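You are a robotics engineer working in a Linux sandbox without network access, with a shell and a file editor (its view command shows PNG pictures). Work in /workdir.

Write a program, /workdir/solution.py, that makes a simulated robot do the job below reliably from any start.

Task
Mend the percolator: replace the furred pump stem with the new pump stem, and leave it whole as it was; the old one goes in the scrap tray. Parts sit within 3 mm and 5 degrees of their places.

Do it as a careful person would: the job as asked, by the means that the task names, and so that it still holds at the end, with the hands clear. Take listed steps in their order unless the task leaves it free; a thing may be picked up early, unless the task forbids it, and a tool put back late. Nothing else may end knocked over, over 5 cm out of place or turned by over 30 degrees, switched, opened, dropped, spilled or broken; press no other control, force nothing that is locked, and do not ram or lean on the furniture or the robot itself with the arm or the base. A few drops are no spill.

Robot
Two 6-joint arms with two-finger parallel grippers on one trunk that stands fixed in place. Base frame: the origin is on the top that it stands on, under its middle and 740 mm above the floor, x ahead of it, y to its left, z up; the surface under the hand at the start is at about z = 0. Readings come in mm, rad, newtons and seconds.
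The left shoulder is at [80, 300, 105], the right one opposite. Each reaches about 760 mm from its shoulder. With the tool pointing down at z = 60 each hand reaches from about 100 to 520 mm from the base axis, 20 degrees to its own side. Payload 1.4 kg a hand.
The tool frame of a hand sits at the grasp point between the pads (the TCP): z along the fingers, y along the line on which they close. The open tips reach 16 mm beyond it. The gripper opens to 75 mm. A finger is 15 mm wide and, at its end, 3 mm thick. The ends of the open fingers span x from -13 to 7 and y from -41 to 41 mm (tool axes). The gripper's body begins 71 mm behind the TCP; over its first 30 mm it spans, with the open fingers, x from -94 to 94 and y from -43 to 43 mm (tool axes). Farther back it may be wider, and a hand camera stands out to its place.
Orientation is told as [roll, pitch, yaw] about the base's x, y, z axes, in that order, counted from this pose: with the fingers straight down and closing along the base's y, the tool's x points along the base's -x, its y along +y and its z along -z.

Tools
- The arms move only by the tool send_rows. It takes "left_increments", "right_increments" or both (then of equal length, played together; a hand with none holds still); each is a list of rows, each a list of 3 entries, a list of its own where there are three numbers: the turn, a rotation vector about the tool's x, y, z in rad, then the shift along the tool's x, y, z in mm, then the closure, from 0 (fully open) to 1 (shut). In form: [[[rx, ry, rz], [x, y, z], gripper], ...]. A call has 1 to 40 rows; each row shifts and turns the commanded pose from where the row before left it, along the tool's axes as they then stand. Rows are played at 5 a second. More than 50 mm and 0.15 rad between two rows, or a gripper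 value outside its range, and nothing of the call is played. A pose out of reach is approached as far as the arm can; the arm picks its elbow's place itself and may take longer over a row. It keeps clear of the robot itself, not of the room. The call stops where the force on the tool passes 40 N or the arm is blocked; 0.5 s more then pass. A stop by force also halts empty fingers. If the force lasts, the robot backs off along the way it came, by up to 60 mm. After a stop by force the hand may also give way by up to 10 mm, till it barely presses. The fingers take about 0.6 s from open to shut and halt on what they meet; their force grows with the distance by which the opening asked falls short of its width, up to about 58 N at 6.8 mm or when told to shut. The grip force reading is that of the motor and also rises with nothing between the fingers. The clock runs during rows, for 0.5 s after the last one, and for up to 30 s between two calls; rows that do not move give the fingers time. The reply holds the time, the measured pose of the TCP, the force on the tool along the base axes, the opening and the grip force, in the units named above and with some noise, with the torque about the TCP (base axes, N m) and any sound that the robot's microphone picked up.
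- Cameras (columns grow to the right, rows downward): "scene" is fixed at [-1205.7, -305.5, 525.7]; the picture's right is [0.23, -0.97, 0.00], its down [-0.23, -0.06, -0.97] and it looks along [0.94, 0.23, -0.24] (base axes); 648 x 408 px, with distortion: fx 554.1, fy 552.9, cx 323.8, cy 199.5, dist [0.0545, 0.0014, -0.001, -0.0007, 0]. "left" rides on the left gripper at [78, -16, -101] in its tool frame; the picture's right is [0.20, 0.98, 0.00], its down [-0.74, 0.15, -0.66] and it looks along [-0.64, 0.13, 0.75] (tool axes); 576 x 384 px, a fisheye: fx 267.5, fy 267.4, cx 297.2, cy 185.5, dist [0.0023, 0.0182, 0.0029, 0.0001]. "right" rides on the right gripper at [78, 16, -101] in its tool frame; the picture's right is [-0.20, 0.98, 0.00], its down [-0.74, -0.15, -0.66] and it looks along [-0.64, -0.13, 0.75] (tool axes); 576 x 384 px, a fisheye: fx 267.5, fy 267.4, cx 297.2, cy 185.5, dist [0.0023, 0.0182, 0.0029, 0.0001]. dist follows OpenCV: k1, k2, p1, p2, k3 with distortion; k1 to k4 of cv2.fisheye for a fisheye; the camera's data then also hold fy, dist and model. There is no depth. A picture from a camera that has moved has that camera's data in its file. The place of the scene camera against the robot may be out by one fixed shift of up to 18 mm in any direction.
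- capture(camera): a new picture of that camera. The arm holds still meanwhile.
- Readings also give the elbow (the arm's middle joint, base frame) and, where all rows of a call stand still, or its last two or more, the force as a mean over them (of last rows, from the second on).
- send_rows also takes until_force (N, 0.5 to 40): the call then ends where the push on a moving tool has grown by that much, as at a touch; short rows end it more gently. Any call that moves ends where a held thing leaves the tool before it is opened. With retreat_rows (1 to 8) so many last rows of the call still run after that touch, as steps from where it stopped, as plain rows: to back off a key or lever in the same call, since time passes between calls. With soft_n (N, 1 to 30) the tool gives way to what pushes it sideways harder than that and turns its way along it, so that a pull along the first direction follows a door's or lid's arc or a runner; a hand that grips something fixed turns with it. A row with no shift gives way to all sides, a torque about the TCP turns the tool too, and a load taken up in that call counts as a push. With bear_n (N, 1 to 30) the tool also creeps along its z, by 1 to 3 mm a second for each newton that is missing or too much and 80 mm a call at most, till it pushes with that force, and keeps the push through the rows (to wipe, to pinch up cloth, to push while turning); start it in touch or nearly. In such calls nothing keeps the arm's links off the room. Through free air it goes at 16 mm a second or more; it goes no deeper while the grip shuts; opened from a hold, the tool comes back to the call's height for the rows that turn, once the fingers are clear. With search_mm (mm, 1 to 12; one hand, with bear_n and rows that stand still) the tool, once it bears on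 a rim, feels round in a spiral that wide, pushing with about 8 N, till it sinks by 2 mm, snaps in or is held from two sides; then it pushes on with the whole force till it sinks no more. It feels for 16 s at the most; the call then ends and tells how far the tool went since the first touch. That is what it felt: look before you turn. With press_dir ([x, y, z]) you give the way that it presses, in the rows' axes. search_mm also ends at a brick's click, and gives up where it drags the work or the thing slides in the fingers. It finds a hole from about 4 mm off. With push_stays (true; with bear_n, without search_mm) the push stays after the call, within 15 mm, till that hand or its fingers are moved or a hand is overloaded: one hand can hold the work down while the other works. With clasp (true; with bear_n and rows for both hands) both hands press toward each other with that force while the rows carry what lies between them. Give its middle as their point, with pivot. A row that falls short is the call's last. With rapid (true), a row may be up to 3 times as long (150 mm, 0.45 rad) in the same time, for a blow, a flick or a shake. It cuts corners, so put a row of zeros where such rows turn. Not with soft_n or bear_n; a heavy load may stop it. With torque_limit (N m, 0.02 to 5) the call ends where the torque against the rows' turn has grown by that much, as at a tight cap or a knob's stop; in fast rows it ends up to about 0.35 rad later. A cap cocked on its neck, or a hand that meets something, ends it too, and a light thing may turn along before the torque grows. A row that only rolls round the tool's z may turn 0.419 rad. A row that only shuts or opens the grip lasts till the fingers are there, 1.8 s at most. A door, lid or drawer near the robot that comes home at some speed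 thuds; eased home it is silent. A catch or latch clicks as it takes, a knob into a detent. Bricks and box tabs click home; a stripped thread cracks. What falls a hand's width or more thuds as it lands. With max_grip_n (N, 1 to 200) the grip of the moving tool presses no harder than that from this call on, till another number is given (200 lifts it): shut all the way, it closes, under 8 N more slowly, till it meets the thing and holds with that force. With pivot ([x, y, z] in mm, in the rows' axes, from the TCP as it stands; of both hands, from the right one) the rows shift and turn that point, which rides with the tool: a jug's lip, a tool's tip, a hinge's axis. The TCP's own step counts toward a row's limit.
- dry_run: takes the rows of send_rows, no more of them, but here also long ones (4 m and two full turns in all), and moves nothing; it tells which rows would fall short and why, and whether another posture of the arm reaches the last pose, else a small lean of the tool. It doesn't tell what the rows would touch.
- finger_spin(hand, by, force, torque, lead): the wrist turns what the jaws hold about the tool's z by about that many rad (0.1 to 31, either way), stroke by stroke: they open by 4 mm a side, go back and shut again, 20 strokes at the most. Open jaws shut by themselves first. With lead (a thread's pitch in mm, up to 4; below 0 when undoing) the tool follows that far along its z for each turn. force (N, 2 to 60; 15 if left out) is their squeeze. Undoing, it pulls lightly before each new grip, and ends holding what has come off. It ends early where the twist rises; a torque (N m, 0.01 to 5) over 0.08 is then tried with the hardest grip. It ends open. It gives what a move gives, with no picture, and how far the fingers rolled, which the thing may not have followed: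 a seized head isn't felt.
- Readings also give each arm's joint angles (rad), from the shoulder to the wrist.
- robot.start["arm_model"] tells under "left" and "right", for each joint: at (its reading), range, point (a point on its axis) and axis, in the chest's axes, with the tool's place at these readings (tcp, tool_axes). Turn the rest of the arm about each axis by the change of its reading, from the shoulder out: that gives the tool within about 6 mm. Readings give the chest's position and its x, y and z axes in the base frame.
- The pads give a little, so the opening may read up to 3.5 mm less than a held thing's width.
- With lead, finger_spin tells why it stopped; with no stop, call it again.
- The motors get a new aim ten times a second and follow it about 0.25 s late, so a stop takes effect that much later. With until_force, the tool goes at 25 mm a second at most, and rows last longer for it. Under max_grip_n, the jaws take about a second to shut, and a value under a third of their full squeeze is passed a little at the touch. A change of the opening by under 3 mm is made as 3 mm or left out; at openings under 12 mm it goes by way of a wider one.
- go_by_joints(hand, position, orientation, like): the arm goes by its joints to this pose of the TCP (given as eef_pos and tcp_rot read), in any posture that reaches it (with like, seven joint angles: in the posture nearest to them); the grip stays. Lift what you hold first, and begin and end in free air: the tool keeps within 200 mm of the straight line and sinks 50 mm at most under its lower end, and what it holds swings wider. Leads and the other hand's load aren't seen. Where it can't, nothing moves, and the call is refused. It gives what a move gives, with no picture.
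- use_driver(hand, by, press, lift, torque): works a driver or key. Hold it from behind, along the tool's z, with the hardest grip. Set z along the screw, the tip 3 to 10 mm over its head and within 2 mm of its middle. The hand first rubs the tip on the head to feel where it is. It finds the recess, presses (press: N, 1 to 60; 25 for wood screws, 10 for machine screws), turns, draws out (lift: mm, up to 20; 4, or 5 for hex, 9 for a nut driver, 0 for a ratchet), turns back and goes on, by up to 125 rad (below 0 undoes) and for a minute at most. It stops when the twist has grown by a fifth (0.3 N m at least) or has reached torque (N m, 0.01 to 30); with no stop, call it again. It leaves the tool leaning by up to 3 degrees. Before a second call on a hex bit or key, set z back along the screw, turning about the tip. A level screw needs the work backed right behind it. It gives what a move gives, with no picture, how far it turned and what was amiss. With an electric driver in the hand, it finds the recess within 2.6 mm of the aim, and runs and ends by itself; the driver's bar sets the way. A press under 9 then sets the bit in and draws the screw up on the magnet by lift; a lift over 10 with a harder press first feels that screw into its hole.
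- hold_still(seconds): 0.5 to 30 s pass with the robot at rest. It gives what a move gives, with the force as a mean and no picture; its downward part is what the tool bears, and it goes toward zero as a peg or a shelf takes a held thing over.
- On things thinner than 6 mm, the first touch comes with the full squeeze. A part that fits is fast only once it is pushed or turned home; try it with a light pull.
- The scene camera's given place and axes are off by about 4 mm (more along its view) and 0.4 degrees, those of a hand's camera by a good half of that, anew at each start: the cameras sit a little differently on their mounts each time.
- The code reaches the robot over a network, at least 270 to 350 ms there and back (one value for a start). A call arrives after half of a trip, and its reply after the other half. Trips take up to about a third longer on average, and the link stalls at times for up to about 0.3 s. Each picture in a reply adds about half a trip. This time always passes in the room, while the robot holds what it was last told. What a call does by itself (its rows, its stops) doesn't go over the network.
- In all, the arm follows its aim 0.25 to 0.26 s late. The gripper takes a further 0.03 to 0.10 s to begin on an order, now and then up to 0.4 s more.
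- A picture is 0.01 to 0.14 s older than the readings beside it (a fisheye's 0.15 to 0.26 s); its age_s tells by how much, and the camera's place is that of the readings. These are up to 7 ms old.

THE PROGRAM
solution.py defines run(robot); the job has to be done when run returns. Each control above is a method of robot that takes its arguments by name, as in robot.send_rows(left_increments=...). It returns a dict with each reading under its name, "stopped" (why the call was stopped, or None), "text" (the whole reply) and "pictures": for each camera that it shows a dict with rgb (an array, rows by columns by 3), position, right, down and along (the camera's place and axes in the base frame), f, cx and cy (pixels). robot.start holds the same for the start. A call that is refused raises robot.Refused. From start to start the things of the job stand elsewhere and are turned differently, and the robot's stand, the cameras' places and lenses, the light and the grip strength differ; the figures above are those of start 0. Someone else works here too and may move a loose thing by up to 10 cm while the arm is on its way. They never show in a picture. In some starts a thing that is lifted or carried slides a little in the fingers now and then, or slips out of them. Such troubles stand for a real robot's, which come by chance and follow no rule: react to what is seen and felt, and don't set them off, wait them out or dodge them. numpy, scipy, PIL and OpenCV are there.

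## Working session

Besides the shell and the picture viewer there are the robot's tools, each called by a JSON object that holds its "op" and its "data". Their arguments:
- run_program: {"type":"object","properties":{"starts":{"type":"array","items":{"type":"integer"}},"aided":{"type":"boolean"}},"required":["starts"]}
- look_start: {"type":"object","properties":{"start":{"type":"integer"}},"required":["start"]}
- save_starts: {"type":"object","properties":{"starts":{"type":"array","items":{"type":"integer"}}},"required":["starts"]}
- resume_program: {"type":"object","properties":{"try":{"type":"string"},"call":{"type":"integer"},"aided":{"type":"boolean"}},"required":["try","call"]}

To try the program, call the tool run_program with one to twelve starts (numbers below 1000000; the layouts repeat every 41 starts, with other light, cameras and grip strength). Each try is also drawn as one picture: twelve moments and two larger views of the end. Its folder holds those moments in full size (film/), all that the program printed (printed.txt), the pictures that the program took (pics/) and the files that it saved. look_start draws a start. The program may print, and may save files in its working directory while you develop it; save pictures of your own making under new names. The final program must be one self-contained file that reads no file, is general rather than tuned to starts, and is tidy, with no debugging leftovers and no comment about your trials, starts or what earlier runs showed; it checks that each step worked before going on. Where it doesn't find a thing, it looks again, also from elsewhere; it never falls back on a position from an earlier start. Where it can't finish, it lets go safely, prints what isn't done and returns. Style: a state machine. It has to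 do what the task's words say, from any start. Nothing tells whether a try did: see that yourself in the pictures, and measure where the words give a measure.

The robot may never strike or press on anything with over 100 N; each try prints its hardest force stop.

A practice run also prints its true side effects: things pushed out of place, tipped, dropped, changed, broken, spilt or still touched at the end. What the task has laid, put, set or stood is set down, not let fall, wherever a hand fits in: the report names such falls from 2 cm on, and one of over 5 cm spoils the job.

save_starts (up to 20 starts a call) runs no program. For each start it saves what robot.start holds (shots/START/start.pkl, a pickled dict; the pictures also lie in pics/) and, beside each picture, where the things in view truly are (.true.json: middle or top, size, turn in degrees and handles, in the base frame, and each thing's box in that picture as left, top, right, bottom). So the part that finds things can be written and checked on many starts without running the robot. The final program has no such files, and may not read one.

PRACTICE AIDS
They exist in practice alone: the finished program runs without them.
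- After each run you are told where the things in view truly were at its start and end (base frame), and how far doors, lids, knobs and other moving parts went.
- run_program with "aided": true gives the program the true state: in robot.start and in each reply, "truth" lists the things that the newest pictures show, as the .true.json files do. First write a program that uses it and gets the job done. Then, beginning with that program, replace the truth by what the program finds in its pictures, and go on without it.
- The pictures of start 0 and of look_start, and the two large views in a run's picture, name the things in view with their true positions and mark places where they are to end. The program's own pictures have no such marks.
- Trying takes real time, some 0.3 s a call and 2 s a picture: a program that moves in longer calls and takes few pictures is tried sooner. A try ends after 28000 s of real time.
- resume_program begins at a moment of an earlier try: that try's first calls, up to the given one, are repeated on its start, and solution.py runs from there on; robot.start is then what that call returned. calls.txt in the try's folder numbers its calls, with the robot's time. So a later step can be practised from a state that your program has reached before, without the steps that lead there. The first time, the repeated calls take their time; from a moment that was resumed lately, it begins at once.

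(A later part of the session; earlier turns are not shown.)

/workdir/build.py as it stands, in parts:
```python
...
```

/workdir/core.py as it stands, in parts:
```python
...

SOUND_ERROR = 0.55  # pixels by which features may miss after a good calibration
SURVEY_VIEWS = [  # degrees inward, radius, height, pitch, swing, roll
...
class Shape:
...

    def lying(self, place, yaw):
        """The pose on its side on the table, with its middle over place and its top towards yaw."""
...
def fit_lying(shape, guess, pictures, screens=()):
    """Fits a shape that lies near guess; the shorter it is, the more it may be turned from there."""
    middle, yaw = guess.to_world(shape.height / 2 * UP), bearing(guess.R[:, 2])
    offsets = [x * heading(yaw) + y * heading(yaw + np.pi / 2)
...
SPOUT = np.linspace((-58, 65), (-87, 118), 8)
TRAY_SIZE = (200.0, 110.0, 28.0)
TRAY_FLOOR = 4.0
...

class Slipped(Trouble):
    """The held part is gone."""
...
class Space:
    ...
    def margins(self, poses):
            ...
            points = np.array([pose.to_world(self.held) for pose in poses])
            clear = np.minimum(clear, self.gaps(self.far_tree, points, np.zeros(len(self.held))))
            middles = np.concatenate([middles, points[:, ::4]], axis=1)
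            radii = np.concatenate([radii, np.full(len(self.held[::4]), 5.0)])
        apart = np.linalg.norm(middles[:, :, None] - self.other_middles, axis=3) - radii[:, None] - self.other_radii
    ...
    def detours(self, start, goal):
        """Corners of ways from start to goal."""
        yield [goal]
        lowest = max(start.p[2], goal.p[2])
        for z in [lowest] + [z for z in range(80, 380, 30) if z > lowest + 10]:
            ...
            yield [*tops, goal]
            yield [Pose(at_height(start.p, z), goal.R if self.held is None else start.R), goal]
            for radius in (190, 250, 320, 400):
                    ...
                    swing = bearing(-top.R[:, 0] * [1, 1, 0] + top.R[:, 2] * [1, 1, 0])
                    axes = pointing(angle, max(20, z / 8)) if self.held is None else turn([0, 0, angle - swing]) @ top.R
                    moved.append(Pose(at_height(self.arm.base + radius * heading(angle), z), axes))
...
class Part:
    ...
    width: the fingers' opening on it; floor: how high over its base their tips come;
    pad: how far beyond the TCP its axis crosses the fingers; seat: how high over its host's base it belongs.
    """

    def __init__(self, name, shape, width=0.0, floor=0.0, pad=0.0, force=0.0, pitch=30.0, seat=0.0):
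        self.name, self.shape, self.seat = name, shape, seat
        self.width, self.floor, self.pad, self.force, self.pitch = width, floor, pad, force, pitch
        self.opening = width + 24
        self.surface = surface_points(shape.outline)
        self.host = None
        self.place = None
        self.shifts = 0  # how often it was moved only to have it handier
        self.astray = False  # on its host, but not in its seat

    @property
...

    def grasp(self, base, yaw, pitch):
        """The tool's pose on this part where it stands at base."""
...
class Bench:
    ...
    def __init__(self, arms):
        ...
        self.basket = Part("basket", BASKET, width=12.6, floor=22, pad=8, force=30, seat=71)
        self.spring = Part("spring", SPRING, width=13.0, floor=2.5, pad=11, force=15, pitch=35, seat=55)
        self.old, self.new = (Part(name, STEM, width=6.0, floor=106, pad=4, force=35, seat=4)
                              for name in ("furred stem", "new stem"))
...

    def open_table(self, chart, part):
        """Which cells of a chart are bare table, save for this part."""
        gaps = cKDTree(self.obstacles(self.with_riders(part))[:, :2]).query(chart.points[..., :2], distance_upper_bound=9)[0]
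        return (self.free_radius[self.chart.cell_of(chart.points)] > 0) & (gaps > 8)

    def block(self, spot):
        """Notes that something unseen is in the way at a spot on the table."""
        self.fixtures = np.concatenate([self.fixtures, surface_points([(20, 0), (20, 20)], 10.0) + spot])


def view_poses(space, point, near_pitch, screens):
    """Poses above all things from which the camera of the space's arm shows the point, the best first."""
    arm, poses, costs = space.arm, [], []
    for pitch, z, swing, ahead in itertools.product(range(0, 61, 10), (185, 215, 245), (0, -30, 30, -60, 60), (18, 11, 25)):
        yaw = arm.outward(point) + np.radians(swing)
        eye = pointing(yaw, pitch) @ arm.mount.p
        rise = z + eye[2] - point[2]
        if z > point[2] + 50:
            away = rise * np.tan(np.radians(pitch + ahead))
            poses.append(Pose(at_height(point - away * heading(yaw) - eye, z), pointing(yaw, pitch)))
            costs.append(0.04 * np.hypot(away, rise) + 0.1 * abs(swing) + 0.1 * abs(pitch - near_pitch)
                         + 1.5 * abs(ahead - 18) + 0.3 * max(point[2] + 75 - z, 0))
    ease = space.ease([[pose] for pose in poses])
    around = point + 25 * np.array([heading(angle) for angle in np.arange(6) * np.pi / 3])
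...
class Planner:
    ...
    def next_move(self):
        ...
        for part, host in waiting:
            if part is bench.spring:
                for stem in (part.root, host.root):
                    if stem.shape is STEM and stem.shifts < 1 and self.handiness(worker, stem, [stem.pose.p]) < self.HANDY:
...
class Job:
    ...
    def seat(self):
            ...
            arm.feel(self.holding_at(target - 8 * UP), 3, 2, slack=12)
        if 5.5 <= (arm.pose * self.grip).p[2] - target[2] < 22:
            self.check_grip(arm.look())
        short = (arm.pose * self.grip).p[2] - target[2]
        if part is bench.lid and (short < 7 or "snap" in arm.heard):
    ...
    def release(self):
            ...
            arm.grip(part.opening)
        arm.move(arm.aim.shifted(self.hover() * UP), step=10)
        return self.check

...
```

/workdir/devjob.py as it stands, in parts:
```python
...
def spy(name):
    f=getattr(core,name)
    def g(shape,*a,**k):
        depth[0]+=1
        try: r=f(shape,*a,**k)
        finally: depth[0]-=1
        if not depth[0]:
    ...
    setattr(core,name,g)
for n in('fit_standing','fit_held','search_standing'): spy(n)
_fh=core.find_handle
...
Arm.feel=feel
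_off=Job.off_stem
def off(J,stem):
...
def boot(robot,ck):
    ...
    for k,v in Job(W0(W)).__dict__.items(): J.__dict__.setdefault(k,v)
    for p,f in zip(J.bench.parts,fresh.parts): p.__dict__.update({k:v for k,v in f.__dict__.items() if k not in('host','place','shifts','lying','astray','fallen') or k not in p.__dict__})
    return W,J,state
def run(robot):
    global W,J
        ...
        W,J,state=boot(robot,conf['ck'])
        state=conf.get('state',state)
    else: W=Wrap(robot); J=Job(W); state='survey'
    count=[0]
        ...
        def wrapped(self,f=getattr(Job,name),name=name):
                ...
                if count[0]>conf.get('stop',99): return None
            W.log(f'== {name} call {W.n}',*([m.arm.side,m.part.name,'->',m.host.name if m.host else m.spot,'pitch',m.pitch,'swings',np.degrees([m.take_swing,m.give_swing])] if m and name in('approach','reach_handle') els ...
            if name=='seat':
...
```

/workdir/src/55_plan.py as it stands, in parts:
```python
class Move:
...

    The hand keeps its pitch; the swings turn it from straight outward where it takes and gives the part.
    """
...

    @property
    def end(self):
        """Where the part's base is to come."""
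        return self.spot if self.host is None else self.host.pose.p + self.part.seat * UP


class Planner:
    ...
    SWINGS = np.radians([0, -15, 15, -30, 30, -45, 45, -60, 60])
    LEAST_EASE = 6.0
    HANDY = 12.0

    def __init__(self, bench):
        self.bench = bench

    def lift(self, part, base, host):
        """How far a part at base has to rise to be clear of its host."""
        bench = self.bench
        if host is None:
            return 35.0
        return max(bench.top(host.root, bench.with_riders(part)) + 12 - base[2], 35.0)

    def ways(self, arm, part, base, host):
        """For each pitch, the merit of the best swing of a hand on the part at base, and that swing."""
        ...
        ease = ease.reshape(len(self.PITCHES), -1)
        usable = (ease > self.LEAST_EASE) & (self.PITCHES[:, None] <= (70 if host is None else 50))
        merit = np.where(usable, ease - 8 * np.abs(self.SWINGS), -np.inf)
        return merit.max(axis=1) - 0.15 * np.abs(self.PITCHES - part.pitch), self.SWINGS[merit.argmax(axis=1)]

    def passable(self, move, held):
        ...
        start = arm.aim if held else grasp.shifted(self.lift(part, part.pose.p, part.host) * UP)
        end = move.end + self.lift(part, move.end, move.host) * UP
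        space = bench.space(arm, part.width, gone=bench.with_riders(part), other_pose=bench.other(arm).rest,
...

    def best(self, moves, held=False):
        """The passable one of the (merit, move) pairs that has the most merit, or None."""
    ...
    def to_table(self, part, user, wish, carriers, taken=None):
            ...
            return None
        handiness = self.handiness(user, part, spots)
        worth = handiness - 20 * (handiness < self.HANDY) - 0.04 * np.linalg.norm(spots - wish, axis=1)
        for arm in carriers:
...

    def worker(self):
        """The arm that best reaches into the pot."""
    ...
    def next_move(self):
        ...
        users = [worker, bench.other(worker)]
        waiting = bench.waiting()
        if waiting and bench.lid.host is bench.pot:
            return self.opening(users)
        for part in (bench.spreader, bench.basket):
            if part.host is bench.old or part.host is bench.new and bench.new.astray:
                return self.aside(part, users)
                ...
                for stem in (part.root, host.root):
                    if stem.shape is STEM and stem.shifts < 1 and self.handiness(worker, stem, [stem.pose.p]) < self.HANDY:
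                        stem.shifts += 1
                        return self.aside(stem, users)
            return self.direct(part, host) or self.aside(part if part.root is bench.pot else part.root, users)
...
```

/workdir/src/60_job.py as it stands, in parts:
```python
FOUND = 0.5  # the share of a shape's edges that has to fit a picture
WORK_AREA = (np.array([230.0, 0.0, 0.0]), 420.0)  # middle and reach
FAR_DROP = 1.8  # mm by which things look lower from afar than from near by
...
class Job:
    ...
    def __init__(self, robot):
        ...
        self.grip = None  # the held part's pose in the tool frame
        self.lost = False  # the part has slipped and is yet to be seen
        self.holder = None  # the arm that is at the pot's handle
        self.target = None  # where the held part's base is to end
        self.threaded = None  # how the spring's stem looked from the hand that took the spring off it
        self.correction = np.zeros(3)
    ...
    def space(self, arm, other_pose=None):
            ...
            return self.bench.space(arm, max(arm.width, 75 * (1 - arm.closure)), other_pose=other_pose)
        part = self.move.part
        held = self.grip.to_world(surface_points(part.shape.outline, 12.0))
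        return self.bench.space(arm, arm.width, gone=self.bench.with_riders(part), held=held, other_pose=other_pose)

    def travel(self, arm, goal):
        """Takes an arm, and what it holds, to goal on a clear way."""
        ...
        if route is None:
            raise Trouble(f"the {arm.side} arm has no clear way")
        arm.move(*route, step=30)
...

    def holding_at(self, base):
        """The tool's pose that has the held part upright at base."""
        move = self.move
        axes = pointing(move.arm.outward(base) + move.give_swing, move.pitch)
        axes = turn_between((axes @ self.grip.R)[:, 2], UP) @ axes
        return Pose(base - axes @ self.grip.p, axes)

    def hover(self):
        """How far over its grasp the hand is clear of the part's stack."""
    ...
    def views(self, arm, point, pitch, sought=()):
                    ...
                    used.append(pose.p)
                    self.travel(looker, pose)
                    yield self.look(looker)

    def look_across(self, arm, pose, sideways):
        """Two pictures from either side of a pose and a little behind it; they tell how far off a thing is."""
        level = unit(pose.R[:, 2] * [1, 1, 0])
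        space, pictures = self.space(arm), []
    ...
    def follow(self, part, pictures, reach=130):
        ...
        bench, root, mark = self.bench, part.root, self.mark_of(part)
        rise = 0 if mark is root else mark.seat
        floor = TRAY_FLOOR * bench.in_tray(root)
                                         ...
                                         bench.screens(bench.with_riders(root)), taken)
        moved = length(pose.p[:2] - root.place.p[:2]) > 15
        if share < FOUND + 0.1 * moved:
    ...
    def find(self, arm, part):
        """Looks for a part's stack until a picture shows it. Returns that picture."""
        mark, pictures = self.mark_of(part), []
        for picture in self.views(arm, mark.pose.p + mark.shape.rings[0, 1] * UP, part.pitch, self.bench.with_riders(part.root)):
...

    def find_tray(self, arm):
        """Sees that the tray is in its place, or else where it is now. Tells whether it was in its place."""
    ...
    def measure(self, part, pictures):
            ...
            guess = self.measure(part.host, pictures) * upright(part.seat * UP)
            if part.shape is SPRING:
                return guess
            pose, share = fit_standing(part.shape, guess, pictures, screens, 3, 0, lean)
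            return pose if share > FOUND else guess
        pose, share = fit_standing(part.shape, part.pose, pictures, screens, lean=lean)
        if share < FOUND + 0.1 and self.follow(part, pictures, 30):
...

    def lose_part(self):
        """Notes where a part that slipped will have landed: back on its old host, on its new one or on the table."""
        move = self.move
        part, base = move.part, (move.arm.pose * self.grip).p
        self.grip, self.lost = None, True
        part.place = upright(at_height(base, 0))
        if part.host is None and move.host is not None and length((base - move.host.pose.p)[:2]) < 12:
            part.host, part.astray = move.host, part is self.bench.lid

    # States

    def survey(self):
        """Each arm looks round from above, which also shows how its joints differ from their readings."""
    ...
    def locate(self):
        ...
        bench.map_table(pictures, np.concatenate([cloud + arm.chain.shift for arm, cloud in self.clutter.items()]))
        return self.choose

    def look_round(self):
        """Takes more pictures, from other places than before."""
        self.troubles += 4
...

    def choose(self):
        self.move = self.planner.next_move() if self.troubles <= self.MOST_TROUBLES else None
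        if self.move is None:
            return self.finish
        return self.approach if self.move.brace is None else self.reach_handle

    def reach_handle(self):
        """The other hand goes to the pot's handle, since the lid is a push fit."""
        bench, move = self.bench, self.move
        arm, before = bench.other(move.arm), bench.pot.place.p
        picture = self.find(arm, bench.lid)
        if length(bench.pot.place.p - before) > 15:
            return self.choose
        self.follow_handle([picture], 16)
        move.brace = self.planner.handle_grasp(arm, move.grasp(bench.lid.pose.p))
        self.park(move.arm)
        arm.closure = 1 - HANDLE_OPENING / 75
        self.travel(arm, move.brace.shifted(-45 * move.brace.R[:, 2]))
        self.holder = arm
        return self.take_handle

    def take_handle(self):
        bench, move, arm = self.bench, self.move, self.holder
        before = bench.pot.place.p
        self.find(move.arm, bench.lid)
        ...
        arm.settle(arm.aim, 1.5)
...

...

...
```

View /workdir/v/m.png

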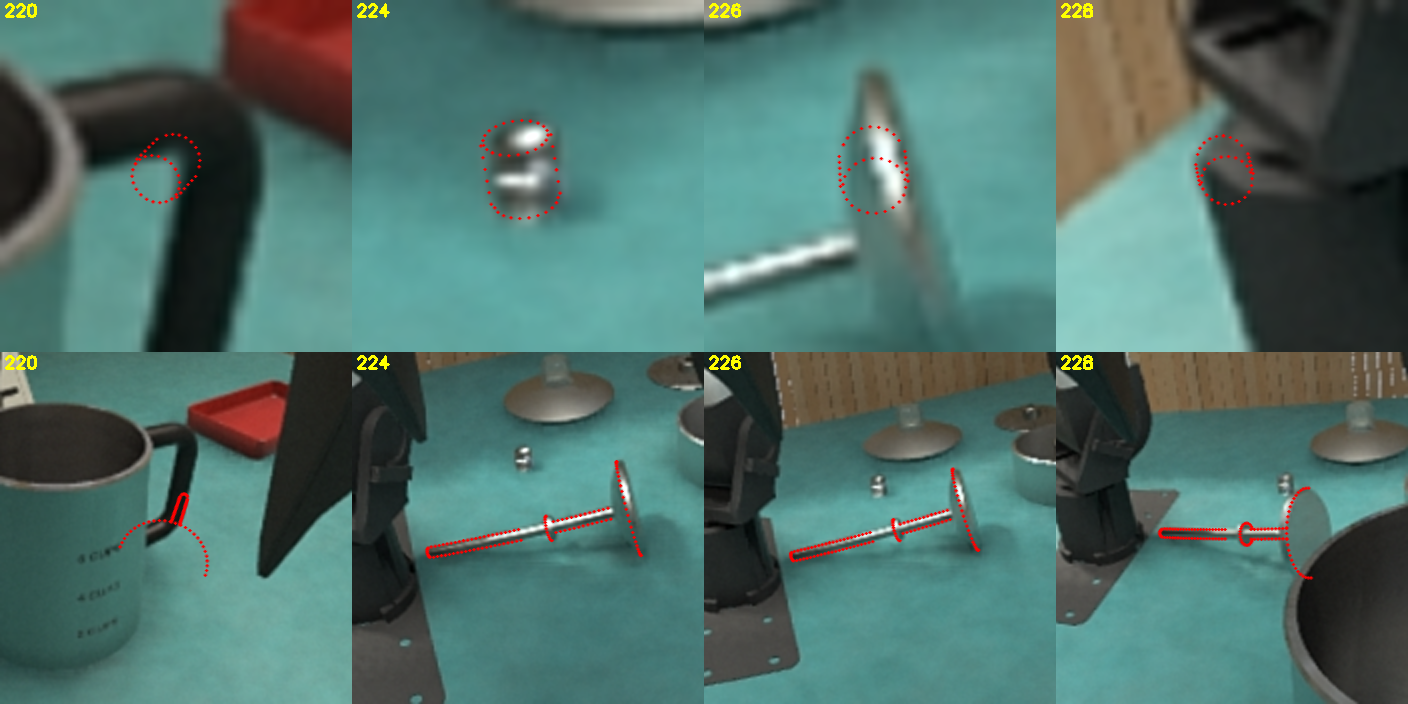

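```bash
cd /workdir && grep -h "OFF" runs/031_*/log.txt | awk '{print $2,$3,$4,$5,$6}' | tr -d '[]' | tr '\n' ';' | cut -c1-900; cat > e_tmp.py <<'E'
from ed import *
sub('26',"TRAY_SIZE =","BEAD = Shape(outline=[(0, -8), (8, -8), (8, 8), (0, 8)], rings=[])  # a short piece of either\nTRAY_SIZE =")
sub('30','class Slipped(','class Hemmed(Trouble):\n    """An arm has no clear way."""\n\n\nclass Slipped(')
sub('40','''            clear = np.minimum(clear, self.gaps(self.far_tree, points, np.zeros(len(self.held))))
''','''            clear = np.minimum(clear, self.gaps(self.far_tree, points, np.zeros(len(self.held))))
            clear = np.minimum(clear, points[..., 2].min(axis=1))
''')
# bench
sub('50','''    pad: how far beyond the TCP its axis crosses the fingers; seat: how high over its host's base it belongs.
''','''    pad: how far beyond the TCP its axis crosses the fingers; seat: how high over its host's base it belongs;
    waist: how far from its base it is taken when it lies on its side.
''')
sub('50','pitch=30.0, seat=0.0):\n        self.name, self.shape, self.seat = name, shape, seat','pitch=30.0, seat=0.0, waist=0.0):\n        self.name, self.shape, self.seat, self.waist = name, shape, seat, waist')
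sub('50','''        self.astray = False  # on its host, but not in its seat
''','''        self.astray = False  # thought to be on its host, but not in its seat
        self.lost = False
''')
sub('50','''    @property
    def hosts(self):''','''    @property
    def fallen(self):
        return self.host is None and abs(self.place.R[2, 2]) < 0.7

    @property
    def hosts(self):''')
sub('50','pitch=35, seat=55)','pitch=35, seat=55, waist=8)')
sub('50','force=35, seat=4)','force=35, seat=4, waist=85)')
between('50','    def open_table(','    def block(','''    def open_table(self, chart, part):
        """Which cells of a chart are bare table, save for this part."""
        gaps = cKDTree(self.obstacles(self.with_riders(part))[:, :2]).query(chart.points[..., :2], distance_upper_bound=9)[0]
        return (self.free_radius[self.chart.cell_of(chart.points)] > 0) & (gaps > 8)

    def taken(self, part):
        """Shapes and poses of the other things that stand on the table."""
        return [(other.shape, other.pose) for other in self.known([part]) if other.host is None and other.pose.p[2] < 15]

    def sight(self, part, centre, reach, picture):
        """The pose in which a picture shows a part standing or lying on the table near centre, or None."""
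        screens, finds = self.screens(self.with_riders(part)), []
        if part.shape is not SPRING:
            finds.append(search_standing(part.shape, [0], centre, reach, [picture], screens, self.taken(part))[:2])
        if part.waist:
            chart = Chart(centre, reach + 80, 3.0)
            free = self.open_table(chart, part) & (np.linalg.norm(chart.points - at_height(centre, 0), axis=-1) < reach)
            screens += [(BEAD, upright(middle)) for middle in self.bar_middles(np.vstack([HANDLE, SPOUT]))]
            finds.append((search_spring if part.shape is SPRING else search_toppled)(chart, free, picture, screens))
        pose, share = max(finds, key=lambda find: find[1])
        return pose if share > FOUND + 0.05 else None

''')
sub('60','FOUND = 0.5  # the share of a shape\'s edges that has to fit a picture\n','')
sub('00','SOUND_ERROR =','FOUND = 0.5  # the share of a shape\'s edges that has to fit a picture\nSOUND_ERROR =')
sub('25','''    def lying(self, place, yaw):''','''    def middle(self, pose):
        return pose.to_world(self.height / 2 * UP)

    def lying(self, place, yaw):''')
sub('25','guess.to_world(shape.height / 2 * UP), bearing','shape.middle(guess), bearing')
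# plan
between('55','    The hand keeps its pitch;','    @property\n    def end','''    The swings turn the hand from straight outward where it takes and gives the part.
    It keeps its pitch, unless a give_pitch is to right a fallen part.
    """

    def __init__(self, arm, part, pitch, take_swing, give_swing=0.0, host=None, spot=None, give_pitch=None):
        self.arm, self.part, self.host, self.spot = arm, part, host, spot
        self.pitch, self.take_swing, self.give_swing, self.give_pitch = pitch, take_swing, give_swing, give_pitch
        self.rights = give_pitch is not None
        self.brace = None  # where the other hand holds the pot meanwhile

    def grasp(self, pose):
        """The tool's pose on the part where it stands or lies at pose."""
        part, base, yaw = self.part, pose.p, self.arm.outward(pose.p) + self.take_swing
        if self.rights:
            base = at_height(pose.to_world(part.waist * UP), 2.5 - part.floor)
            yaw += wrap(2 * (bearing(pose.R[:, 2]) - yaw)) / 2
        return part.grasp(base, yaw, self.pitch)

    def holding(self, grip, base):
        """The tool's pose that has the part, which is at grip in the tool frame, rest on the point base."""
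        axes = pointing(self.arm.outward(base) + self.give_swing, self.give_pitch if self.rights else self.pitch)
        if not self.rights:
            axes = turn_between((axes @ grip.R)[:, 2], UP) @ axes
        return Pose(base - self.part.footing(Pose(np.zeros(3), axes) * grip), axes)

''')
sub('50','''    def grasp(self, base, yaw, pitch):''','''    def footing(self, pose):
        """The point under its base that is as low as its lowest."""
        return at_height(pose.p, pose.to_world(self.surface)[:, 2].min())

    def grasp(self, base, yaw, pitch):''')
sub('55','''    LEAST_EASE = 6.0
    HANDY = 12.0

    def __init__(self, bench):
        self.bench = bench
''','''    HANDY = 12.0
    MOST_TILT = 26.0  # degrees from which a part tips onto its base by itself

    def __init__(self, bench):
        self.bench = bench
        self.least_ease = 6.0
        self.snags = []  # poses of the tool at which a step has failed

    def failures(self, point, axes=None):
        """How often a hand has failed over this point, or there with these axes."""
        return sum(length((snag.p - point)[:2]) < 40 and (axes is None or snag.angle_to(Pose(point, axes)) < 0.2)
                   for snag in self.snags)
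''')
s=open('src/55_plan.py').read().replace('self.LEAST_EASE','self.least_ease').replace('move.grasp(part.pose.p)','move.grasp(part.pose)').replace('move.grasp(bench.lid.pose.p)','move.grasp(bench.lid.pose)'); open('src/55_plan.py','w').write(s)
s=open('src/60_job.py').read().replace('move.grasp(part.pose.p)','move.grasp(part.pose)').replace('move.grasp(bench.lid.pose.p)','move.grasp(bench.lid.pose)').replace('move.grasp(pose.p)','move.grasp(pose)'); open('src/60_job.py','w').write(s)
sub('55','''        merit = np.where(usable, ease - 8 * np.abs(self.SWINGS), -np.inf)
''','''        failures = np.reshape([self.failures(grasp.p, grasp.R) for grasp in grasps], ease.shape)
        merit = np.where(usable, ease - 8 * np.abs(self.SWINGS) - 6 * failures, -np.inf)
''')
between('55','        end = move.end + self.lift','    def best(','''        grip = grasp.inverse() * part.pose
        end = move.holding(grip, move.end + self.lift(part, move.end, move.host) * UP)
        space = bench.space(arm, part.width, gone=bench.with_riders(part), other_pose=bench.other(arm).rest,
                            held=grip.to_world(surface_points(part.shape.outline, 12.0)))
        return space.route(start, end) is not None

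''')
sub('55','''        handiness = self.handiness(user, part, spots)
''','''        handiness = self.handiness(user, part, spots) - 10 * np.array([self.failures(spot) for spot in spots])
''')
sub('55','''    def worker(self):''','''    def righting(self, part):
        """A move that stands a fallen part up, or else lays it down where that is easier."""
        bench, moves = self.bench, []
        for arm in bench.arms:
            space = bench.space(arm, part.opening, bench.with_riders(part), other_pose=bench.other(arm).rest)
            spots = bench.free_spots(part, arm)
            if not len(spots):
                continue
            spots = spots[np.argsort(0.03 * np.linalg.norm(spots - part.pose.p, axis=1) - self.handiness(arm, part, spots))[:8]]
            top = bearing(part.pose.R[:, 2]) - arm.outward(part.pose.p)
            for pitch, swing in itertools.product(range(-35, 46, 5), (top, top + np.pi)):
                grasp = Move(arm, part, pitch, swing, give_pitch=pitch).grasp(part.pose)
                grip = grasp.inverse() * part.pose
                take = space.ease([[grasp, grasp.shifted(50 * UP)]])[0]
                for give_pitch in range(-35, 66, 5) if take > self.least_ease else ():
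                    tilt = lean_of((pointing(0, give_pitch) @ grip.R)[:, 2])
                    tilt = min(tilt, 180 - tilt) if part.shape is SPRING else tilt
                    if tilt < self.MOST_TILT or give_pitch == pitch:
                        choices = [Move(arm, part, pitch, swing, np.radians(give_swing), spot=spot, give_pitch=give_pitch)
                                   for give_swing in (0, -90, 90)[tilt > self.MOST_TILT:] for spot in spots]
                        ease = space.ease([[move.holding(grip, move.spot + z * UP) for z in (0, 45)] for move in choices])
                        if ease.max() > self.least_ease:
                            merit = min(take, ease.max()) - 0.5 * tilt - 6 * self.failures(grasp.p, grasp.R)
                            moves.append((merit, choices[np.argmax(ease)]))
        move = self.best(moves)
        if move is None:
            raise Trouble(f"there is no way to pick up the fallen {part.name}")
        return move

    def worker(self):''')
sub('55','''        waiting = bench.waiting()
        if waiting and''','''        waiting = bench.waiting()
        for part in (bench.spring, bench.new, bench.old):
            if part.fallen:
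                return self.righting(part)
        if waiting and''')
sub('55','''                    if stem.shape is STEM and stem.shifts < 1 and self.handiness(worker, stem, [stem.pose.p]) < self.HANDY:
                        stem.shifts += 1
''','''                    unhandy = not stem.shifted and self.handiness(worker, stem, [stem.pose.p]) < self.HANDY
                    if stem.shape is STEM and (unhandy or self.failures(stem.pose.p) > 1):
                        stem.shifted = True
''')
sub('50',"self.shifts = 0  # how often it was moved only to have it handier","self.shifted = False  # it was moved only to have it handier")
# job
sub('60','        self.lost = False  # the part has slipped and is yet to be seen\n','')
sub('60','self.threaded = None  #','self.threaded = np.array([4.0, 0, 0])  #')
sub('60','raise Trouble(f"the {arm.side} arm has no clear way")','raise Hemmed(f"the {arm.side} arm has no clear way")')
between('60','    def holding_at(','    def hover(','''    def holding_at(self, base):
        return self.move.holding(self.grip, base)

    def footing(self):
        return self.move.part.footing(self.move.arm.pose * self.grip)

''')
sub('60','''                    self.travel(looker, pose)
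                    yield self.look(looker)''','''                    try:
                        self.travel(looker, pose)
                    except Hemmed:
                        continue
                    yield self.look(looker)''')
sub('60','level = unit(pose.R[:, 2] * [1, 1, 0])','level = unit(np.cross(pose.R[:, 1], UP))')
between('60','        rise = 0 if mark is root','        moved = length(','''        if root.fallen or root is bench.spring:
            pose = bench.sight(root, root.shape.middle(root.place), reach, pictures[-1])
            root.place = pose or root.place
            return pose is not None
        rise = 0 if mark is root else mark.seat
        floor = TRAY_FLOOR * bench.in_tray(root)
        pose, share, _ = search_standing(mark.shape, [floor + rise], root.place.p, reach, pictures,
                                         bench.screens(bench.with_riders(root)), bench.taken(root))
''')
between('60','        mark, pictures = self.mark_of(part), []','    def find_tray(','''        bench, mark, pictures = self.bench, self.mark_of(part), []
        point = mark.shape.middle(mark.pose) if mark.fallen else mark.pose.p + mark.shape.rings[0, 1] * UP
        for picture in self.views(arm, point, part.pitch, bench.with_riders(part.root)):
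            if self.follow(part, [picture]):
                return picture
            pictures.append(picture)
        if part.root is bench.pot and pictures and self.follow(part, pictures, 300):
            return best_views(mark.shape, mark.pose, pictures, (), 1)[0]
        part.root.lost = part.root is not bench.pot
        raise Trouble(f"the {part.name} isn't to be seen")

    def seen_twice(self, part, picture):
        """The pose in which this picture and one from elsewhere both show a lost part, or None."""
        pose = self.bench.sight(part, picture.camera.p, 450, picture)
        if pose is None:
            return None
        middle = part.shape.middle(pose)
        views = self.views(picture.arm, middle, 20, self.bench.with_riders(part))
        for other in itertools.islice((view for view in views if length(view.camera.p - picture.camera.p) > 50), 2):
            pose = self.bench.sight(part, middle, 30, other)
            if pose is not None and length(part.shape.middle(pose) - middle) < 12:
                return pose
        return None

''')
sub('60','''screens, 3, 0, lean)
            return pose if share > FOUND else guess
''','''screens, 20 if part.astray else 3, 0, lean)
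            return pose if share > FOUND else guess
        if part.fallen or part.shape is SPRING:
            if not self.follow(part, pictures, 30):
                raise Moved(f"the {part.name} isn't where it was")
            part.place, _ = (fit_spring(SPRING.middle(part.place), pictures, screens) if part.shape is SPRING
                             else fit_lying(STEM, part.place, pictures, screens))
            return part.place
''')
between('60','    def lose_part(','    # States','''    def lose_part(self):
        """Notes where a part that slipped may have landed: back on its old host, on a new one or anywhere."""
        bench, move = self.bench, self.move
        part, base = move.part, self.footing()
        host, mouth = (bench.pot, 30) if part.shape is STEM else (move.host, 12)
        if part.host is None and host is not None and length((base - host.pose.p)[:2]) < mouth:
            part.host = host
        for rider in bench.with_riders(part):
            rider.place, rider.astray = upright(at_height(base, 0)), rider.host is not None
        self.grip, part.lost = None, part.host is None

''')
between('60','    def choose(self):','    def reach_handle(','''    def choose(self):
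        if self.troubles > self.MOST_TROUBLES:
            return self.finish
        if any(part.lost for part in self.bench.parts):
            return self.seek
        self.planner.least_ease = max(6 - self.troubles, 1)
        self.move = self.planner.next_move()
        if self.move is None:
            return self.finish
        self.troubles += self.move.rights
        return self.approach if self.move.brace is None else self.reach_handle

    def seek(self):
        """Looks over the table for a lost part, first where it is likeliest to be."""
        bench = self.bench
        part = next(part for part in bench.parts[::-1] if part.lost)
        riders, centre = bench.with_riders(part), at_height((part.place or part.pose).p, 0)
        chart = Chart(centre, 450, 8.0)
        chance = bench.open_table(chart, part) * np.exp(-np.linalg.norm(chart.points - centre, axis=-1) / 110)
        for _ in range(14):
            point = chart.peaks(chance * spread_over(chance, np.hypot(*chart.stencil(70)) < 70), 1, 0)[0]
            chance[np.linalg.norm(chart.points - point, axis=-1) < 50] *= 0.3
            arm = min(self.arms, key=lambda arm: length(point - arm.base))
            for picture in itertools.islice(self.views(arm, point, 20, riders), 1):
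                pose = self.seen_twice(part, picture)
                if pose is not None:
                    part.place, part.host, part.lost, part.astray = pose, None, False, False
                    return self.choose
                chance[ndimage.binary_erosion(in_view(chart.points, picture, bench.screens(riders)), iterations=2)
                       & (np.linalg.norm(chart.points - picture.camera.p, axis=-1) < 450)] *= 0.1
        self.troubles += 4
        part.lost = part.host is None
        raise Trouble(f"the {part.name} isn't to be found")

''')
sub('60','''        part = self.move.part
        before = part.pose.p
        self.find(self.move.arm, part)
        return self.choose if length(part.pose.p - before) > 25 else self.grasp
''','''        part = self.move.part
        before = part.pose.p
        self.find(self.move.arm, part)
        return self.choose if length(part.pose.p - before) > 25 or part.fallen != self.move.rights else self.grasp
''')
between('60','        if part.shape is SPRING:\n            pose = self.measure','        grasp = move.grasp(pose)','''        if part.shape is SPRING or part.fallen:
            pictures = self.look_across(arm, over.shifted(10 * UP), 50)
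        else:
            self.travel(arm, over)
            pictures = [arm.look()]
        try:
            pose = self.measure(part, pictures)
        except Moved:
            part.missed()
            raise
        if part.fallen != move.rights:
            raise Moved(f"the {part.name} isn't as it looked")
''')
sub('60','''        if abs(arm.width - part.width) > 3:
''','''        if abs(arm.width - part.width) > 3:
            part.missed()
''')
sub('50','''    def footing(self, pose):''','''    def missed(self):
        """Notes that it wasn't met in its seat; after the second time it counts as lost."""
        self.lost, self.astray = self.astray, self.host is not None

    def footing(self, pose):''')
sub('60','self.grip = arm.pose.inverse() * upright(pose.p)','self.grip = arm.pose.inverse() * (pose if part.fallen else upright(pose.p))')
s=open('src/60_job.py').read().replace('(arm.pose * self.grip).p[2]','self.footing()[2]'); open('src/60_job.py','w').write(s)
sub('60','''        part.place, part.host = upright((arm.pose * self.grip).p), move.host
        self.grip = None
''','''        part.place, part.host = arm.pose * self.grip, move.host
        if not part.fallen:
            part.place = upright(self.footing())
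        self.grip = None
''')
sub('60','''                part.host, part.place = None, upright(at_height(part.place.p, 0))
''','''                part.astray = part.lost = True
''')
sub('60','''        self.lost = False
        picture = self.find(arm, part)''','''        picture = self.find(arm, part)''')
sub('60','''        arm = move.arm
        if self.grip is None and arm.closure''','''        arm = move.arm
        self.planner.snags.append(move.grasp(move.part.pose) if self.grip is None else self.holding_at(move.end))
        if self.grip is None and arm.closure''')
sub('60','''            return self.check if self.lost else self.choose
        self.move = self.planner.aside(move.part, [arm], [arm], move)
''','''            return self.choose
        if not move.rights:
            self.move = self.planner.aside(move.part, [arm], [arm], move)
''')
E
python e_tmp.py; python build.py; python t_plan.py 2>&1 | tail -5; cat t_plan.py
```

```text
furred stem 0.3 0.5 0.;new stem -3.1 -0.2 0.;furred stem 5.2 1.6 0.;new stem 2.7 1. 0.;furred stem 1.2 0.7 0.;new stem -1.1 0.9 0.;furred stem -0.8 -0.6 0.;new stem -1.1 0.9 0.;furred stem  4.5 -0.9;new stem 1.8 0.1 0.;furred stem 1.5 0.6 0.;furred stem  2.9 -0.1;new stem 1.1 0.4 0.;furred stem -0.9 0. 0.;new stem -13.9 -5.4 0.;furred stem  1.4 -1.3;new stem -0.4 0.1 0.;furred stem -1.6 -0.3 0.;new stem -3.2 0.7 0.;furred stem -0.2 -0. 0.;new stem -0.1 0. 0.;furred stem -3.3 0.1 0.;new stem -3.3 -0.7 0.;
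33 L:lid>257,491 25 | h50/0 | L:spre>384,417 30 | L:bask>250,629 30 | L:furr>334,280 35 | L:spri>new 35 | L:new >pot 35 | L:bask>new 30 | L:spre>new 30 | L:lid>pot 25 | L:furr>350,-150 40 10s
34 L:lid>257,491 25 | h60/0 | L:spre>395,478 30 | L:bask>250,629 30 | L:furr>250,-29 35 | R:spri>new 35 | L:new >pot 35 | L:bask>new 30 | L:spre>new 30 | L:lid>pot 25 | R:furr>400,-100 30 8s
35 L:lid>257,491 25 | h50/0 | L:spre>395,478 30 | L:bask>250,629 30 | L:furr>202,-52 35 | L:new >397,228 45 | L:spri>new 35 | L:new >pot 35 | L:bask>new 30 | L:spre>new 30 | L:lid>pot 25 | R:furr>400,-200 30 10s
36 L:lid>257,491 25 | h60/-60 | L:spre>395,478 30 | L:bask>250,629 30 | L:furr>151,-68 35 | L:spri>new 35 | L:new >pot 35 | L:bask>new 30 | L:spre>new 30 | L:lid>pot 25 | R:furr>400,-200 30 8s
39 L:lid>258,491 25 | h50/-30 | L:spre>395,478 30 | L:bask>250,629 30 | L:furr>152,-68 35 | L:new >417,170 30 | L:spri>new 35 | L:new >pot 35 | L:bask>new 30 | L:spre>new 30 | L:lid>pot 25 | R:furr>359,-165 30 8s
"""offline: plans the whole job on all layouts with true positions"""
import sys,time
from harness import *
from tab import truth
class Rb: pass
def leaflet(t):
    a=np.radians(t['yaw']);c=np.array([*t['centre'][:2],0.]);u=heading(a);v=heading(a+np.pi/2); v=v*np.sign(v@c)
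    return np.array([c+x*u+y*v+z*UP for x in np.arange(-210,211,15) for y in (-98,-50,0,50) for z in np.arange(0,290,22)]),c,u,v
def setup(s,shift=None):
    r=Rb(); r.start=pickle.load(open(f'shots/{s}/start.pkl','rb')); T=truth(s)
    extra={0:{'new pump stem':{'centre':[148,42]}}}; T={**extra.get(s,{}),**T}
    if 'new pump stem' not in T or 'percolator lid' not in T: return None
    J=Job(r); B=J.bench
    for a in J.arms: a.aim=a.rest
    B.pot.place=upright([*T['percolator lid']['centre'][:2],0]); B.handle_bearing=np.radians(T['percolator lid']['yaw'])
    B.new.place=upright([*T['new pump stem']['centre'][:2],0]); B.tray=Pose([*T['scrap tray']['centre'][:2],0],turn([0,0,np.radians(T['scrap tray']['yaw'])]))
    L,c,u,v=leaflet(T['percolator leaflet']); B.fixtures=np.concatenate([B.fixtures,L,surface_points([(50,0),(50,140),(0,140)],15)+[*T['coffee can']['centre'][:2],0]])
    P=B.chart.points; bare=~((np.abs((P-c)@u)<215)&(np.abs((P-c)@v)<100))&(np.abs(P[...,1])<720)
    bare&=~np.all(np.abs(B.tray.to_local(P)[...,:2])<[104,60],axis=-1)
    if s in(0,5,26,31): bare&=(P[...,1]-P[...,0]<330)
    B.free_radius=ndimage.distance_transform_edt(bare)*8
    return J
def sim(J):
    B=J.bench; out=[]
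    for k in range(16):
        m=J.planner.next_move()
        if m is None: return out
        txt=f"{m.arm.side[0].upper()}:{m.part.name[:4]}>{m.host.name[:3] if m.host else '%d,%d'%tuple(m.spot[:2])} {m.pitch}"+('/%d/%d'%tuple(np.degrees([m.take_swing,m.give_swing]).round()) if m.take_swing or m.give_swing else '')
        out.append(txt)
        if m.brace: g=m.brace; out.append('h%d/%d'%(np.degrees(np.arccos(-g.R[2,2])).round(),np.degrees(wrap(bearing(g.R[:,2])-B.handle_bearing-np.pi)).round()))
        if not next(view_poses(J.space(m.arm),J.mark_of(m.part).pose.p+J.mark_of(m.part).shape.rings[0,1]*UP,30,B.screens(B.with_riders(m.part.root))),None): out.append('!!VIEW')
        m.part.host=m.host
        if m.host is None: m.part.place=upright(m.spot)
    return out+['!!LOOP']
if __name__=='__main__':
  for s in map(int,sys.argv[1:] or range(41)):
    J=setup(s)
    if J is None: continue
    t=time.time()
    try: print(s,' | '.join(sim(J)),'%.0fs'%(time.time()-t))
    except Trouble as e: print(s,'!!',e)
```

```bash
cd /workdir && cat > e_tmp.py <<'E'
from ed import *
sub('60','np.array([4.0, 0, 0])  #','np.zeros(3)  #')
sub('60','if 5.5 <= self.footing()[2] - target[2] < 22:','if 5.5 <= (arm.pose * self.grip).p[2] - target[2] < 22:')
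sub('60','short = self.footing()[2] - target[2]','short = (arm.pose * self.grip).p[2] - target[2]')
sub('60','''        arm.move(arm.aim.shifted(self.hover() * UP), step=10)
''','''        arm.move(arm.aim.shifted(max(self.bench.top(part.root) + 29 - arm.aim.p[2], 30) * UP), step=10)
''')
sub('55','''            if part is bench.spring:
''','''            if part is bench.spring and host.host is bench.pot:
                return self.aside(host, users)
            if part is bench.spring:
''')
s=open('devjob.py').read()
s=s.replace("('host','place','shifts','lying','astray','fallen')","('host','place','shifted','astray','lost')")
s=s.replace("    return W,J,state\n","    if not hasattr(J.planner,'snags'): J.planner=Planner(J.bench)\n    for a in J.arms: a.rest=a.posed(-52,300,220,25)\n    if J.move is not None and not hasattr(J.move,'rights'): J.move.rights=False\n    return W,J,state\n")
s=s.replace("_off=Job.off_stem","""_sight=Bench.sight
def sight(B,part,c,reach,p):
    depth[0]+=1
    try: r=_sight(B,part,c,reach,p)
    finally: depth[0]-=1
    t=W.T and W.truth(KEY[part.name])
    W.log(f'   sight {part.name} reach {reach}',*(['-'] if r is None else [part.shape.middle(r),'yaw %.0f lean %.0f'%(np.degrees(bearing(r.R[:,2])),lean_of(r.R[:,2]))]),'| true',t and (t['centre'],t['tilt']))
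    if r is not None:
        with open('fits.pkl','ab') as o: pickle.dump((W.last,'sight',SH[id(part.shape)],r,1),o)
    return r
Bench.sight=sight
_off=Job.off_stem""")
s=s.replace("'pitch',m.pitch,","'pitch',m.pitch,getattr(m,'give_pitch',None) or '',")
s=s.replace("        state=conf.get('state',state)\n","        state=conf.get('state',state); exec(conf.get('do',''))\n")
s=s.replace("for n in('fit_standing','fit_held','search_standing')","for n in('fit_standing','fit_held','search_standing','fit_spring','fit_lying')")
s=s.replace("    def g(shape,*a,**k):\n        depth[0]+=1\n        try: r=f(shape,*a,**k)\n","    def g(shape,*a,**k):\n        depth[0]+=1\n        try: r=f(shape,*a,**k); shape=SPRING if name=='fit_spring' else shape\n")
open('devjob.py','w').write(s)
E
python e_tmp.py; ./stub.sh devjob
cat > t_right.py <<'E'
from t_plan import *
rng=np.random.default_rng(int(sys.argv[2]))
for k in range(14):
    s=int(rng.choice([1,2,3,4,6,7,8,9,10,11,12,13,18])); J=setup(s); B=J.bench
    if J is None: continue
    for _ in range(4):
        m=J.planner.next_move(); m.part.host=m.host; m.part.place=upright(m.spot) if m.host is None else None
    part=getattr(B,sys.argv[1]); part.host=None
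    while True:
        p=B.pot.place.p+[*rng.normal(0,130,2),0]-[60,0,0]; part.place=part.shape.lying(p,rng.uniform(-3.14,3.14))
        if cKDTree(B.obstacles(B.with_riders(part))).query(part.pose.to_world(part.surface))[0].min()>8 and p[0]>0: break
    t=time.time(); gap=cKDTree(B.obstacles(B.with_riders(part))[:,:2]).query(p[:2])[0]
    print(s,p[:2].round(),'gap %.0f'%gap,'top %.0f'%np.degrees(bearing(part.pose.R[:,2])),end=' ')
    try: m=J.planner.righting(part); print(m.arm.side,m.pitch,m.give_pitch,np.degrees([wrap(m.take_swing),m.give_swing]).round(),m.spot.round(),'%.0fs'%(time.time()-t))
    except Trouble as e: print('!!',e)
E
(python t_right.py spring 1 > /tmp/a.txt 2>&1 & python t_right.py new 2 > /tmp/b.txt 2>&1; wait); cat /tmp/a.txt /tmp/b.txt
```

```text
ok <function run at 0x7f98e1b67060>
8 [269.  39.] gap 25 top 118 !! there is no way to pick up the fallen spring
8 [155.  52.] gap 34 top -61 left 40 -35 [  8. -90.] [334. 319.   0.] 1s
7 [138. 183.] gap 61 top -132 left -35 30 [101.   0.] [368. 523.   0.] 39s
12 [228.  27.] gap 69 top -86 right 35 -35 [ 31. -90.] [163. -45.   0.] 1s
1 [280. 343.] gap 96 top 173 left 40 -35 [-18.  90.] [334. 319.   0.] 4s
11 [194. 187.] gap 61 top 169 left -30 35 [-152.    0.] [334. 319.   0.] 12s
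7 [476. -40.] gap 67 top 100 right -35 35 [-112.    0.] [ 398. -372.    0.] 1s
8 [417.  65.] gap 25 top -166 !! there is no way to pick up the fallen spring
11 [ 35. 181.] gap 20 top 51 !! there is no way to pick up the fallen spring
8 [156. -85.] gap 29 top 115 !! there is no way to pick up the fallen spring
1 [358.  69.] gap 21 top 109 !! there is no way to pick up the fallen spring
10 [246. 237.] gap 113 top 128 left 35 -35 [-32.  90.] [334. 281.   0.] 1s
10 [308. -39.] gap 14 top -81 right 0 0 [ 51. -90.] [ 404. -324.    0.] 1s
13 [151. 256.] gap 38 top 167 !! there is no way to pick up the fallen spring
12 [198.  75.] gap 82 top -147 left -25 65 [-103.    0.] [198.  62.   0.] 5s
4 [113. 168.] gap 46 top 48 left -30 65 [135.   0.] [152. -69.   0.] 16s
18 [175. 105.] gap 83 top -113 left -15 65 [-69.   0.] [176.  12.   0.] 1s
18 [307. -42.] gap 31 top 153 !! there is no way to pick up the fallen new stem
3 [ 36. -95.] gap 51 top -142 right -35 65 [134.   0.] [ 329. -357.    0.] 5s
8 [129.  94.] gap 83 top 130 left 15 15 [ 17. -90.] [351. 194.   0.] 6s
3 [281. 364.] gap 75 top 119 left -15 65 [117.   0.] [334. 319.   0.] 1s
7 [61. 32.] gap 19 top -58 !! there is no way to pick up the fallen new stem
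11 [421. -84.] gap 16 top -166 !! there is no way to pick up the fallen new stem
8 [ 141. -182.] gap 64 top -98 !! there is no way to pick up the fallen new stem
2 [135. 181.] gap 59 top -175 left -15 65 [-137.    0.] [127.  33.   0.] 4s
10 [336. 270.] gap 69 top -19 left 15 15 [-17.  90.] [334. 281.   0.] 0s
4 [129. 129.] gap 67 top -48 left -15 65 [30.  0.] [143. -35.   0.] 1s
6 [167.  62.] gap 111 top -71 left -15 65 [-7.  0.] [152. -69.   0.] 3s
```

```bash
cd /workdir && cat > e_tmp.py <<'E'
from ed import *
sub('55','''            yaw += wrap(2 * (bearing(pose.R[:, 2]) - yaw)) / 2
''','''            yaw += wrap(part.sides * (bearing(pose.R[:, 2]) - yaw)) / part.sides
''')
sub('55','''            top = bearing(part.pose.R[:, 2]) - arm.outward(part.pose.p)
            for pitch, swing in itertools.product(range(-35, 46, 5), (top, top + np.pi)):''','''            swings = bearing(part.pose.R[:, 2]) - arm.outward(part.pose.p) + np.arange(part.sides) * 2 * np.pi / part.sides
            for pitch, swing in itertools.product(range(-35, 46, 5), swings):''')
sub('50','''        self.opening = width + 24
''','''        self.opening = width + 24
        self.sides = 4 if shape is SPRING else 2  # from how many the hand can come when it lies
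''')
sub('55','''for give_swing in (0, -90, 90)[tilt > self.MOST_TILT:] for spot''','''for give_swing in (0, -90, 90) for spot''')
sub('55','''                        ease = space.ease([[move.holding(grip, move.spot + z * UP) for z in (0, 45)] for move in choices])
                        if ease.max() > self.least_ease:
                            merit = min(take, ease.max()) - 0.5 * tilt - 6 * self.failures(grasp.p, grasp.R)
                            moves.append((merit, choices[np.argmax(ease)]))
''','''                        ends = [move.holding(grip, move.spot) for move in choices]
                        ease = space.ease([[end, end.shifted(45 * UP)] for end in ends])
                        sideways = [abs(np.cross(unit(end.p - arm.base), (end * grip).R[:, 2])[2]) for end in ends]
                        i = np.argmax(ease + 15 * np.array(sideways))
                        if ease[i] > self.least_ease:
                            moves.append((min(take, ease[i]) - 0.5 * tilt - 6 * self.failures(grasp.p, grasp.R), choices[i]))
''')
E
python e_tmp.py; ./stub.sh devjob; sed -i 's/for k in range(14)/for k in range(int(sys.argv[3]))/; s/J=setup(s); B=J.bench/J=setup(s)/; s/    for _ in range(4):/    B=J.bench\n    for _ in range(4):/; s/    try: m=J.planner.righting(part)/    try: J.planner.least_ease=3; m=J.planner.righting(part)/' t_right.py
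(python t_right.py spring 1 14 > /tmp/a.txt 2>&1 & python t_right.py spring 3 16 > /tmp/b.txt 2>&1; wait); cat /tmp/a.txt /tmp/b.txt | cut -c1-90
```

```text
ok <function run at 0x7feba4842fc0>
8 [269.  39.] gap 25 top 118 !! there is no way to pick up the fallen spring
8 [155.  52.] gap 34 top -61 left 40 -35 [ 8. 90.] [397. 228.   0.] 3s
7 [138. 183.] gap 61 top -132 left -35 30 [101.   0.] [368. 523.   0.] 38s
12 [228.  27.] gap 69 top -86 right 35 -35 [ 31. -90.] [ 351. -406.    0.] 2s
1 [280. 343.] gap 96 top 173 left 40 -35 [-18.  90.] [334. 319.   0.] 4s
11 [194. 187.] gap 61 top 169 right 35 35 [5. 0.] [ 417. -430.    0.] 50s
7 [476. -40.] gap 67 top 100 right -35 35 [-112.  -90.] [ 417. -430.    0.] 2s
8 [417.  65.] gap 25 top -166 !! there is no way to pick up the fallen spring
11 [ 35. 181.] gap 20 top 51 !! there is no way to pick up the fallen spring
8 [156. -85.] gap 29 top 115 right 45 45 [-40.   0.] [ 339. -503.    0.] 10s
1 [358.  69.] gap 21 top 109 !! there is no way to pick up the fallen spring
10 [246. 237.] gap 113 top 128 left 35 -35 [-32.  90.] [334. 281.   0.] 2s
10 [308. -39.] gap 14 top -81 right 35 -30 [ 51. -90.] [ 439. -327.    0.] 36s
13 [151. 256.] gap 38 top 167 left -35 -35 [102.  90.] [233. 599.   0.] 4s
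12 [207. 101.] gap 65 top -8 left -35 35 [-133.  -90.] [100. -78.   0.] 2s
2 [195. -47.] gap 87 top -139 left 0 0 [19.  0.] [439. 274.   0.] 12s
7 [155.  68.] gap 55 top 31 left 25 25 [11.  0.] [368. 523.   0.] 5s
7 [64. 54.] gap 34 top -78 left 35 35 [12. 90.] [334. 564.   0.] 21s
6 [459. 221.] gap 41 top -67 left -35 -35 [123.  90.] [404. 276.   0.] 47s
10 [287. 193.] gap 52 top -10 left 40 -35 [15. 90.] [334. 281.   0.] 1s
3 [217. 260.] gap 68 top -45 left -25 40 [147. -90.] [404. 276.   0.] 21s
12 [142.  91.] gap 119 top 155 left -35 35 [-138.  -90.] [100. -78.   0.] 7s
18 [266. 176.] gap 43 top 87 left -35 40 [120.  90.] [329. 357.   0.] 12s
3 [382.   5.] gap 45 top 119 right 40 40 [-14.   0.] [ 432. -379.    0.] 10s
12 [239.   9.] gap 62 top -75 right 30 -35 [ 44. -90.] [ 351. -406.    0.] 4s
10 [ 341. -201.] gap 16 top -109 right 40 -35 [ 50. -90.] [ 439. -327.    0.] 11s
12 [ 53. 137.] gap 63 top 24 left 35 -35 [-61.  90.] [100. -78.   0.] 3s
3 [ 347. -134.] gap 31 top 126 left 40 -35 [  3. -90.] [439. 273.   0.] 12s
9 [ 376. -140.] gap 4 top 103 !! there is no way to pick up the fallen spring
3 [292.  51.] gap 24 top -47 !! there is no way to pick up the fallen spring
```

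```bash
cd /workdir && cat > e_tmp.py <<'E'
from ed import *
sub('40','''        """Corners of ways from start to goal."""
        yield [goal]
''','''        """Corners of ways from start to goal. A part that is carried upright stays so."""
        yield [goal]
        steady = self.held is not None and max(start.R[2, 0], goal.R[2, 0]) < -0.01
''')
sub('40','goal.R if self.held is None else start.R), goal]','start.R if steady else goal.R), goal]')
sub('40','axes = pointing(angle, max(20, z / 8)) if self.held is None else turn([0, 0, angle - swing]) @ top.R','axes = turn([0, 0, angle - swing]) @ top.R if steady else pointing(angle, max(20, z / 8))')
E
python e_tmp.py; ./stub.sh devjob; python t_right.py spring 3 6 | cut -c1-90; echo '{"ck":"runs/032_start18/ck_144.pkl","stop":5,"do":"J.bench.spring.lost=True"}' > conf.json
```

```text
ok <function run at 0x7fba5b066fc0>
12 [207. 101.] gap 65 top -8 left -35 35 [-133.  -90.] [100. -78.   0.] 3s
2 [195. -47.] gap 87 top -139 left -25 40 [-71. -90.] [439. 274.   0.] 2s
7 [155.  68.] gap 55 top 31 left 25 25 [11.  0.] [368. 523.   0.] 4s
7 [64. 54.] gap 34 top -78 left 40 -35 [ 12. -90.] [417. 170.   0.] 2s
6 [459. 221.] gap 41 top -67 left -35 40 [123. -90.] [404. 276.   0.] 2s
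10 [287. 193.] gap 52 top -10 left 40 -35 [15. 90.] [334. 281.   0.] 1s
```

{"op": "resume_program", "data": {"try": "032_start18", "call": 144, "aided": true}}

```text
start 18: the program ran to its end; ended at 327 s after 4 calls; force stops 0; side effects: none; picture: runs/035_start18/film.png
truly, at the start (base frame, mm): percolator pot middle [312.0, 83.0, 63.0], turned -102.0 degrees; new pump stem middle [198.0, -86.0, 69.0], turned -137.0 degrees; percolator lid middle [314.0, 89.0, 143.0], turned -102.0 degrees; perc scrap top [400.0, -300.0, 4.0], turned -90.0 degrees; scrap tray middle [400.0, -300.0, 14.0], turned -90.0 degrees; percolator leaflet middle [579.0, 174.0, 133.0], turned -86.0 degrees; coffee can middle [720.0, -500.0, 70.0], turned -100.0 degrees
truly, at the end (base frame, mm): percolator pot middle [308.0, 85.0, 63.0], turned -101.0 degrees; new pump stem middle [198.0, -86.0, 69.0], turned -137.0 degrees; basket spring middle [350.0, 185.0, 7.0], turned -109.0 degrees; grounds basket middle [338.0, 318.0, 20.0], turned -61.0 degrees; spreader plate middle [401.0, 481.0, 8.0], turned -39.0 degrees; percolator lid middle [259.0, 491.0, 24.0], turned -18.0 degrees; furred pump stem middle [103.0, -80.0, 69.0], turned -145.0 degrees; perc scrap top [400.0, -300.0, 4.0], turned -90.0 degrees; percolator leaflet middle [579.0, 174.0, 133.0], turned -86.0 degrees; scrap tray middle [400.0, -300.0, 14.0], turned -90.0 degrees
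choose: there is no way to pick up the fallen spring
choose: there is no way to pick up the fallen spring
choose: there is no way to pick up the fallen spring
choose: there is no way to pick up the fallen spring
Not done: the spring isn't seated on the new stem; the new stem isn't seated on the pot; the basket isn't seated on the new stem; the spreader plate isn't seated on the new stem; the lid isn't seated on the pot; the furred stem isn't in the scrap tray
```

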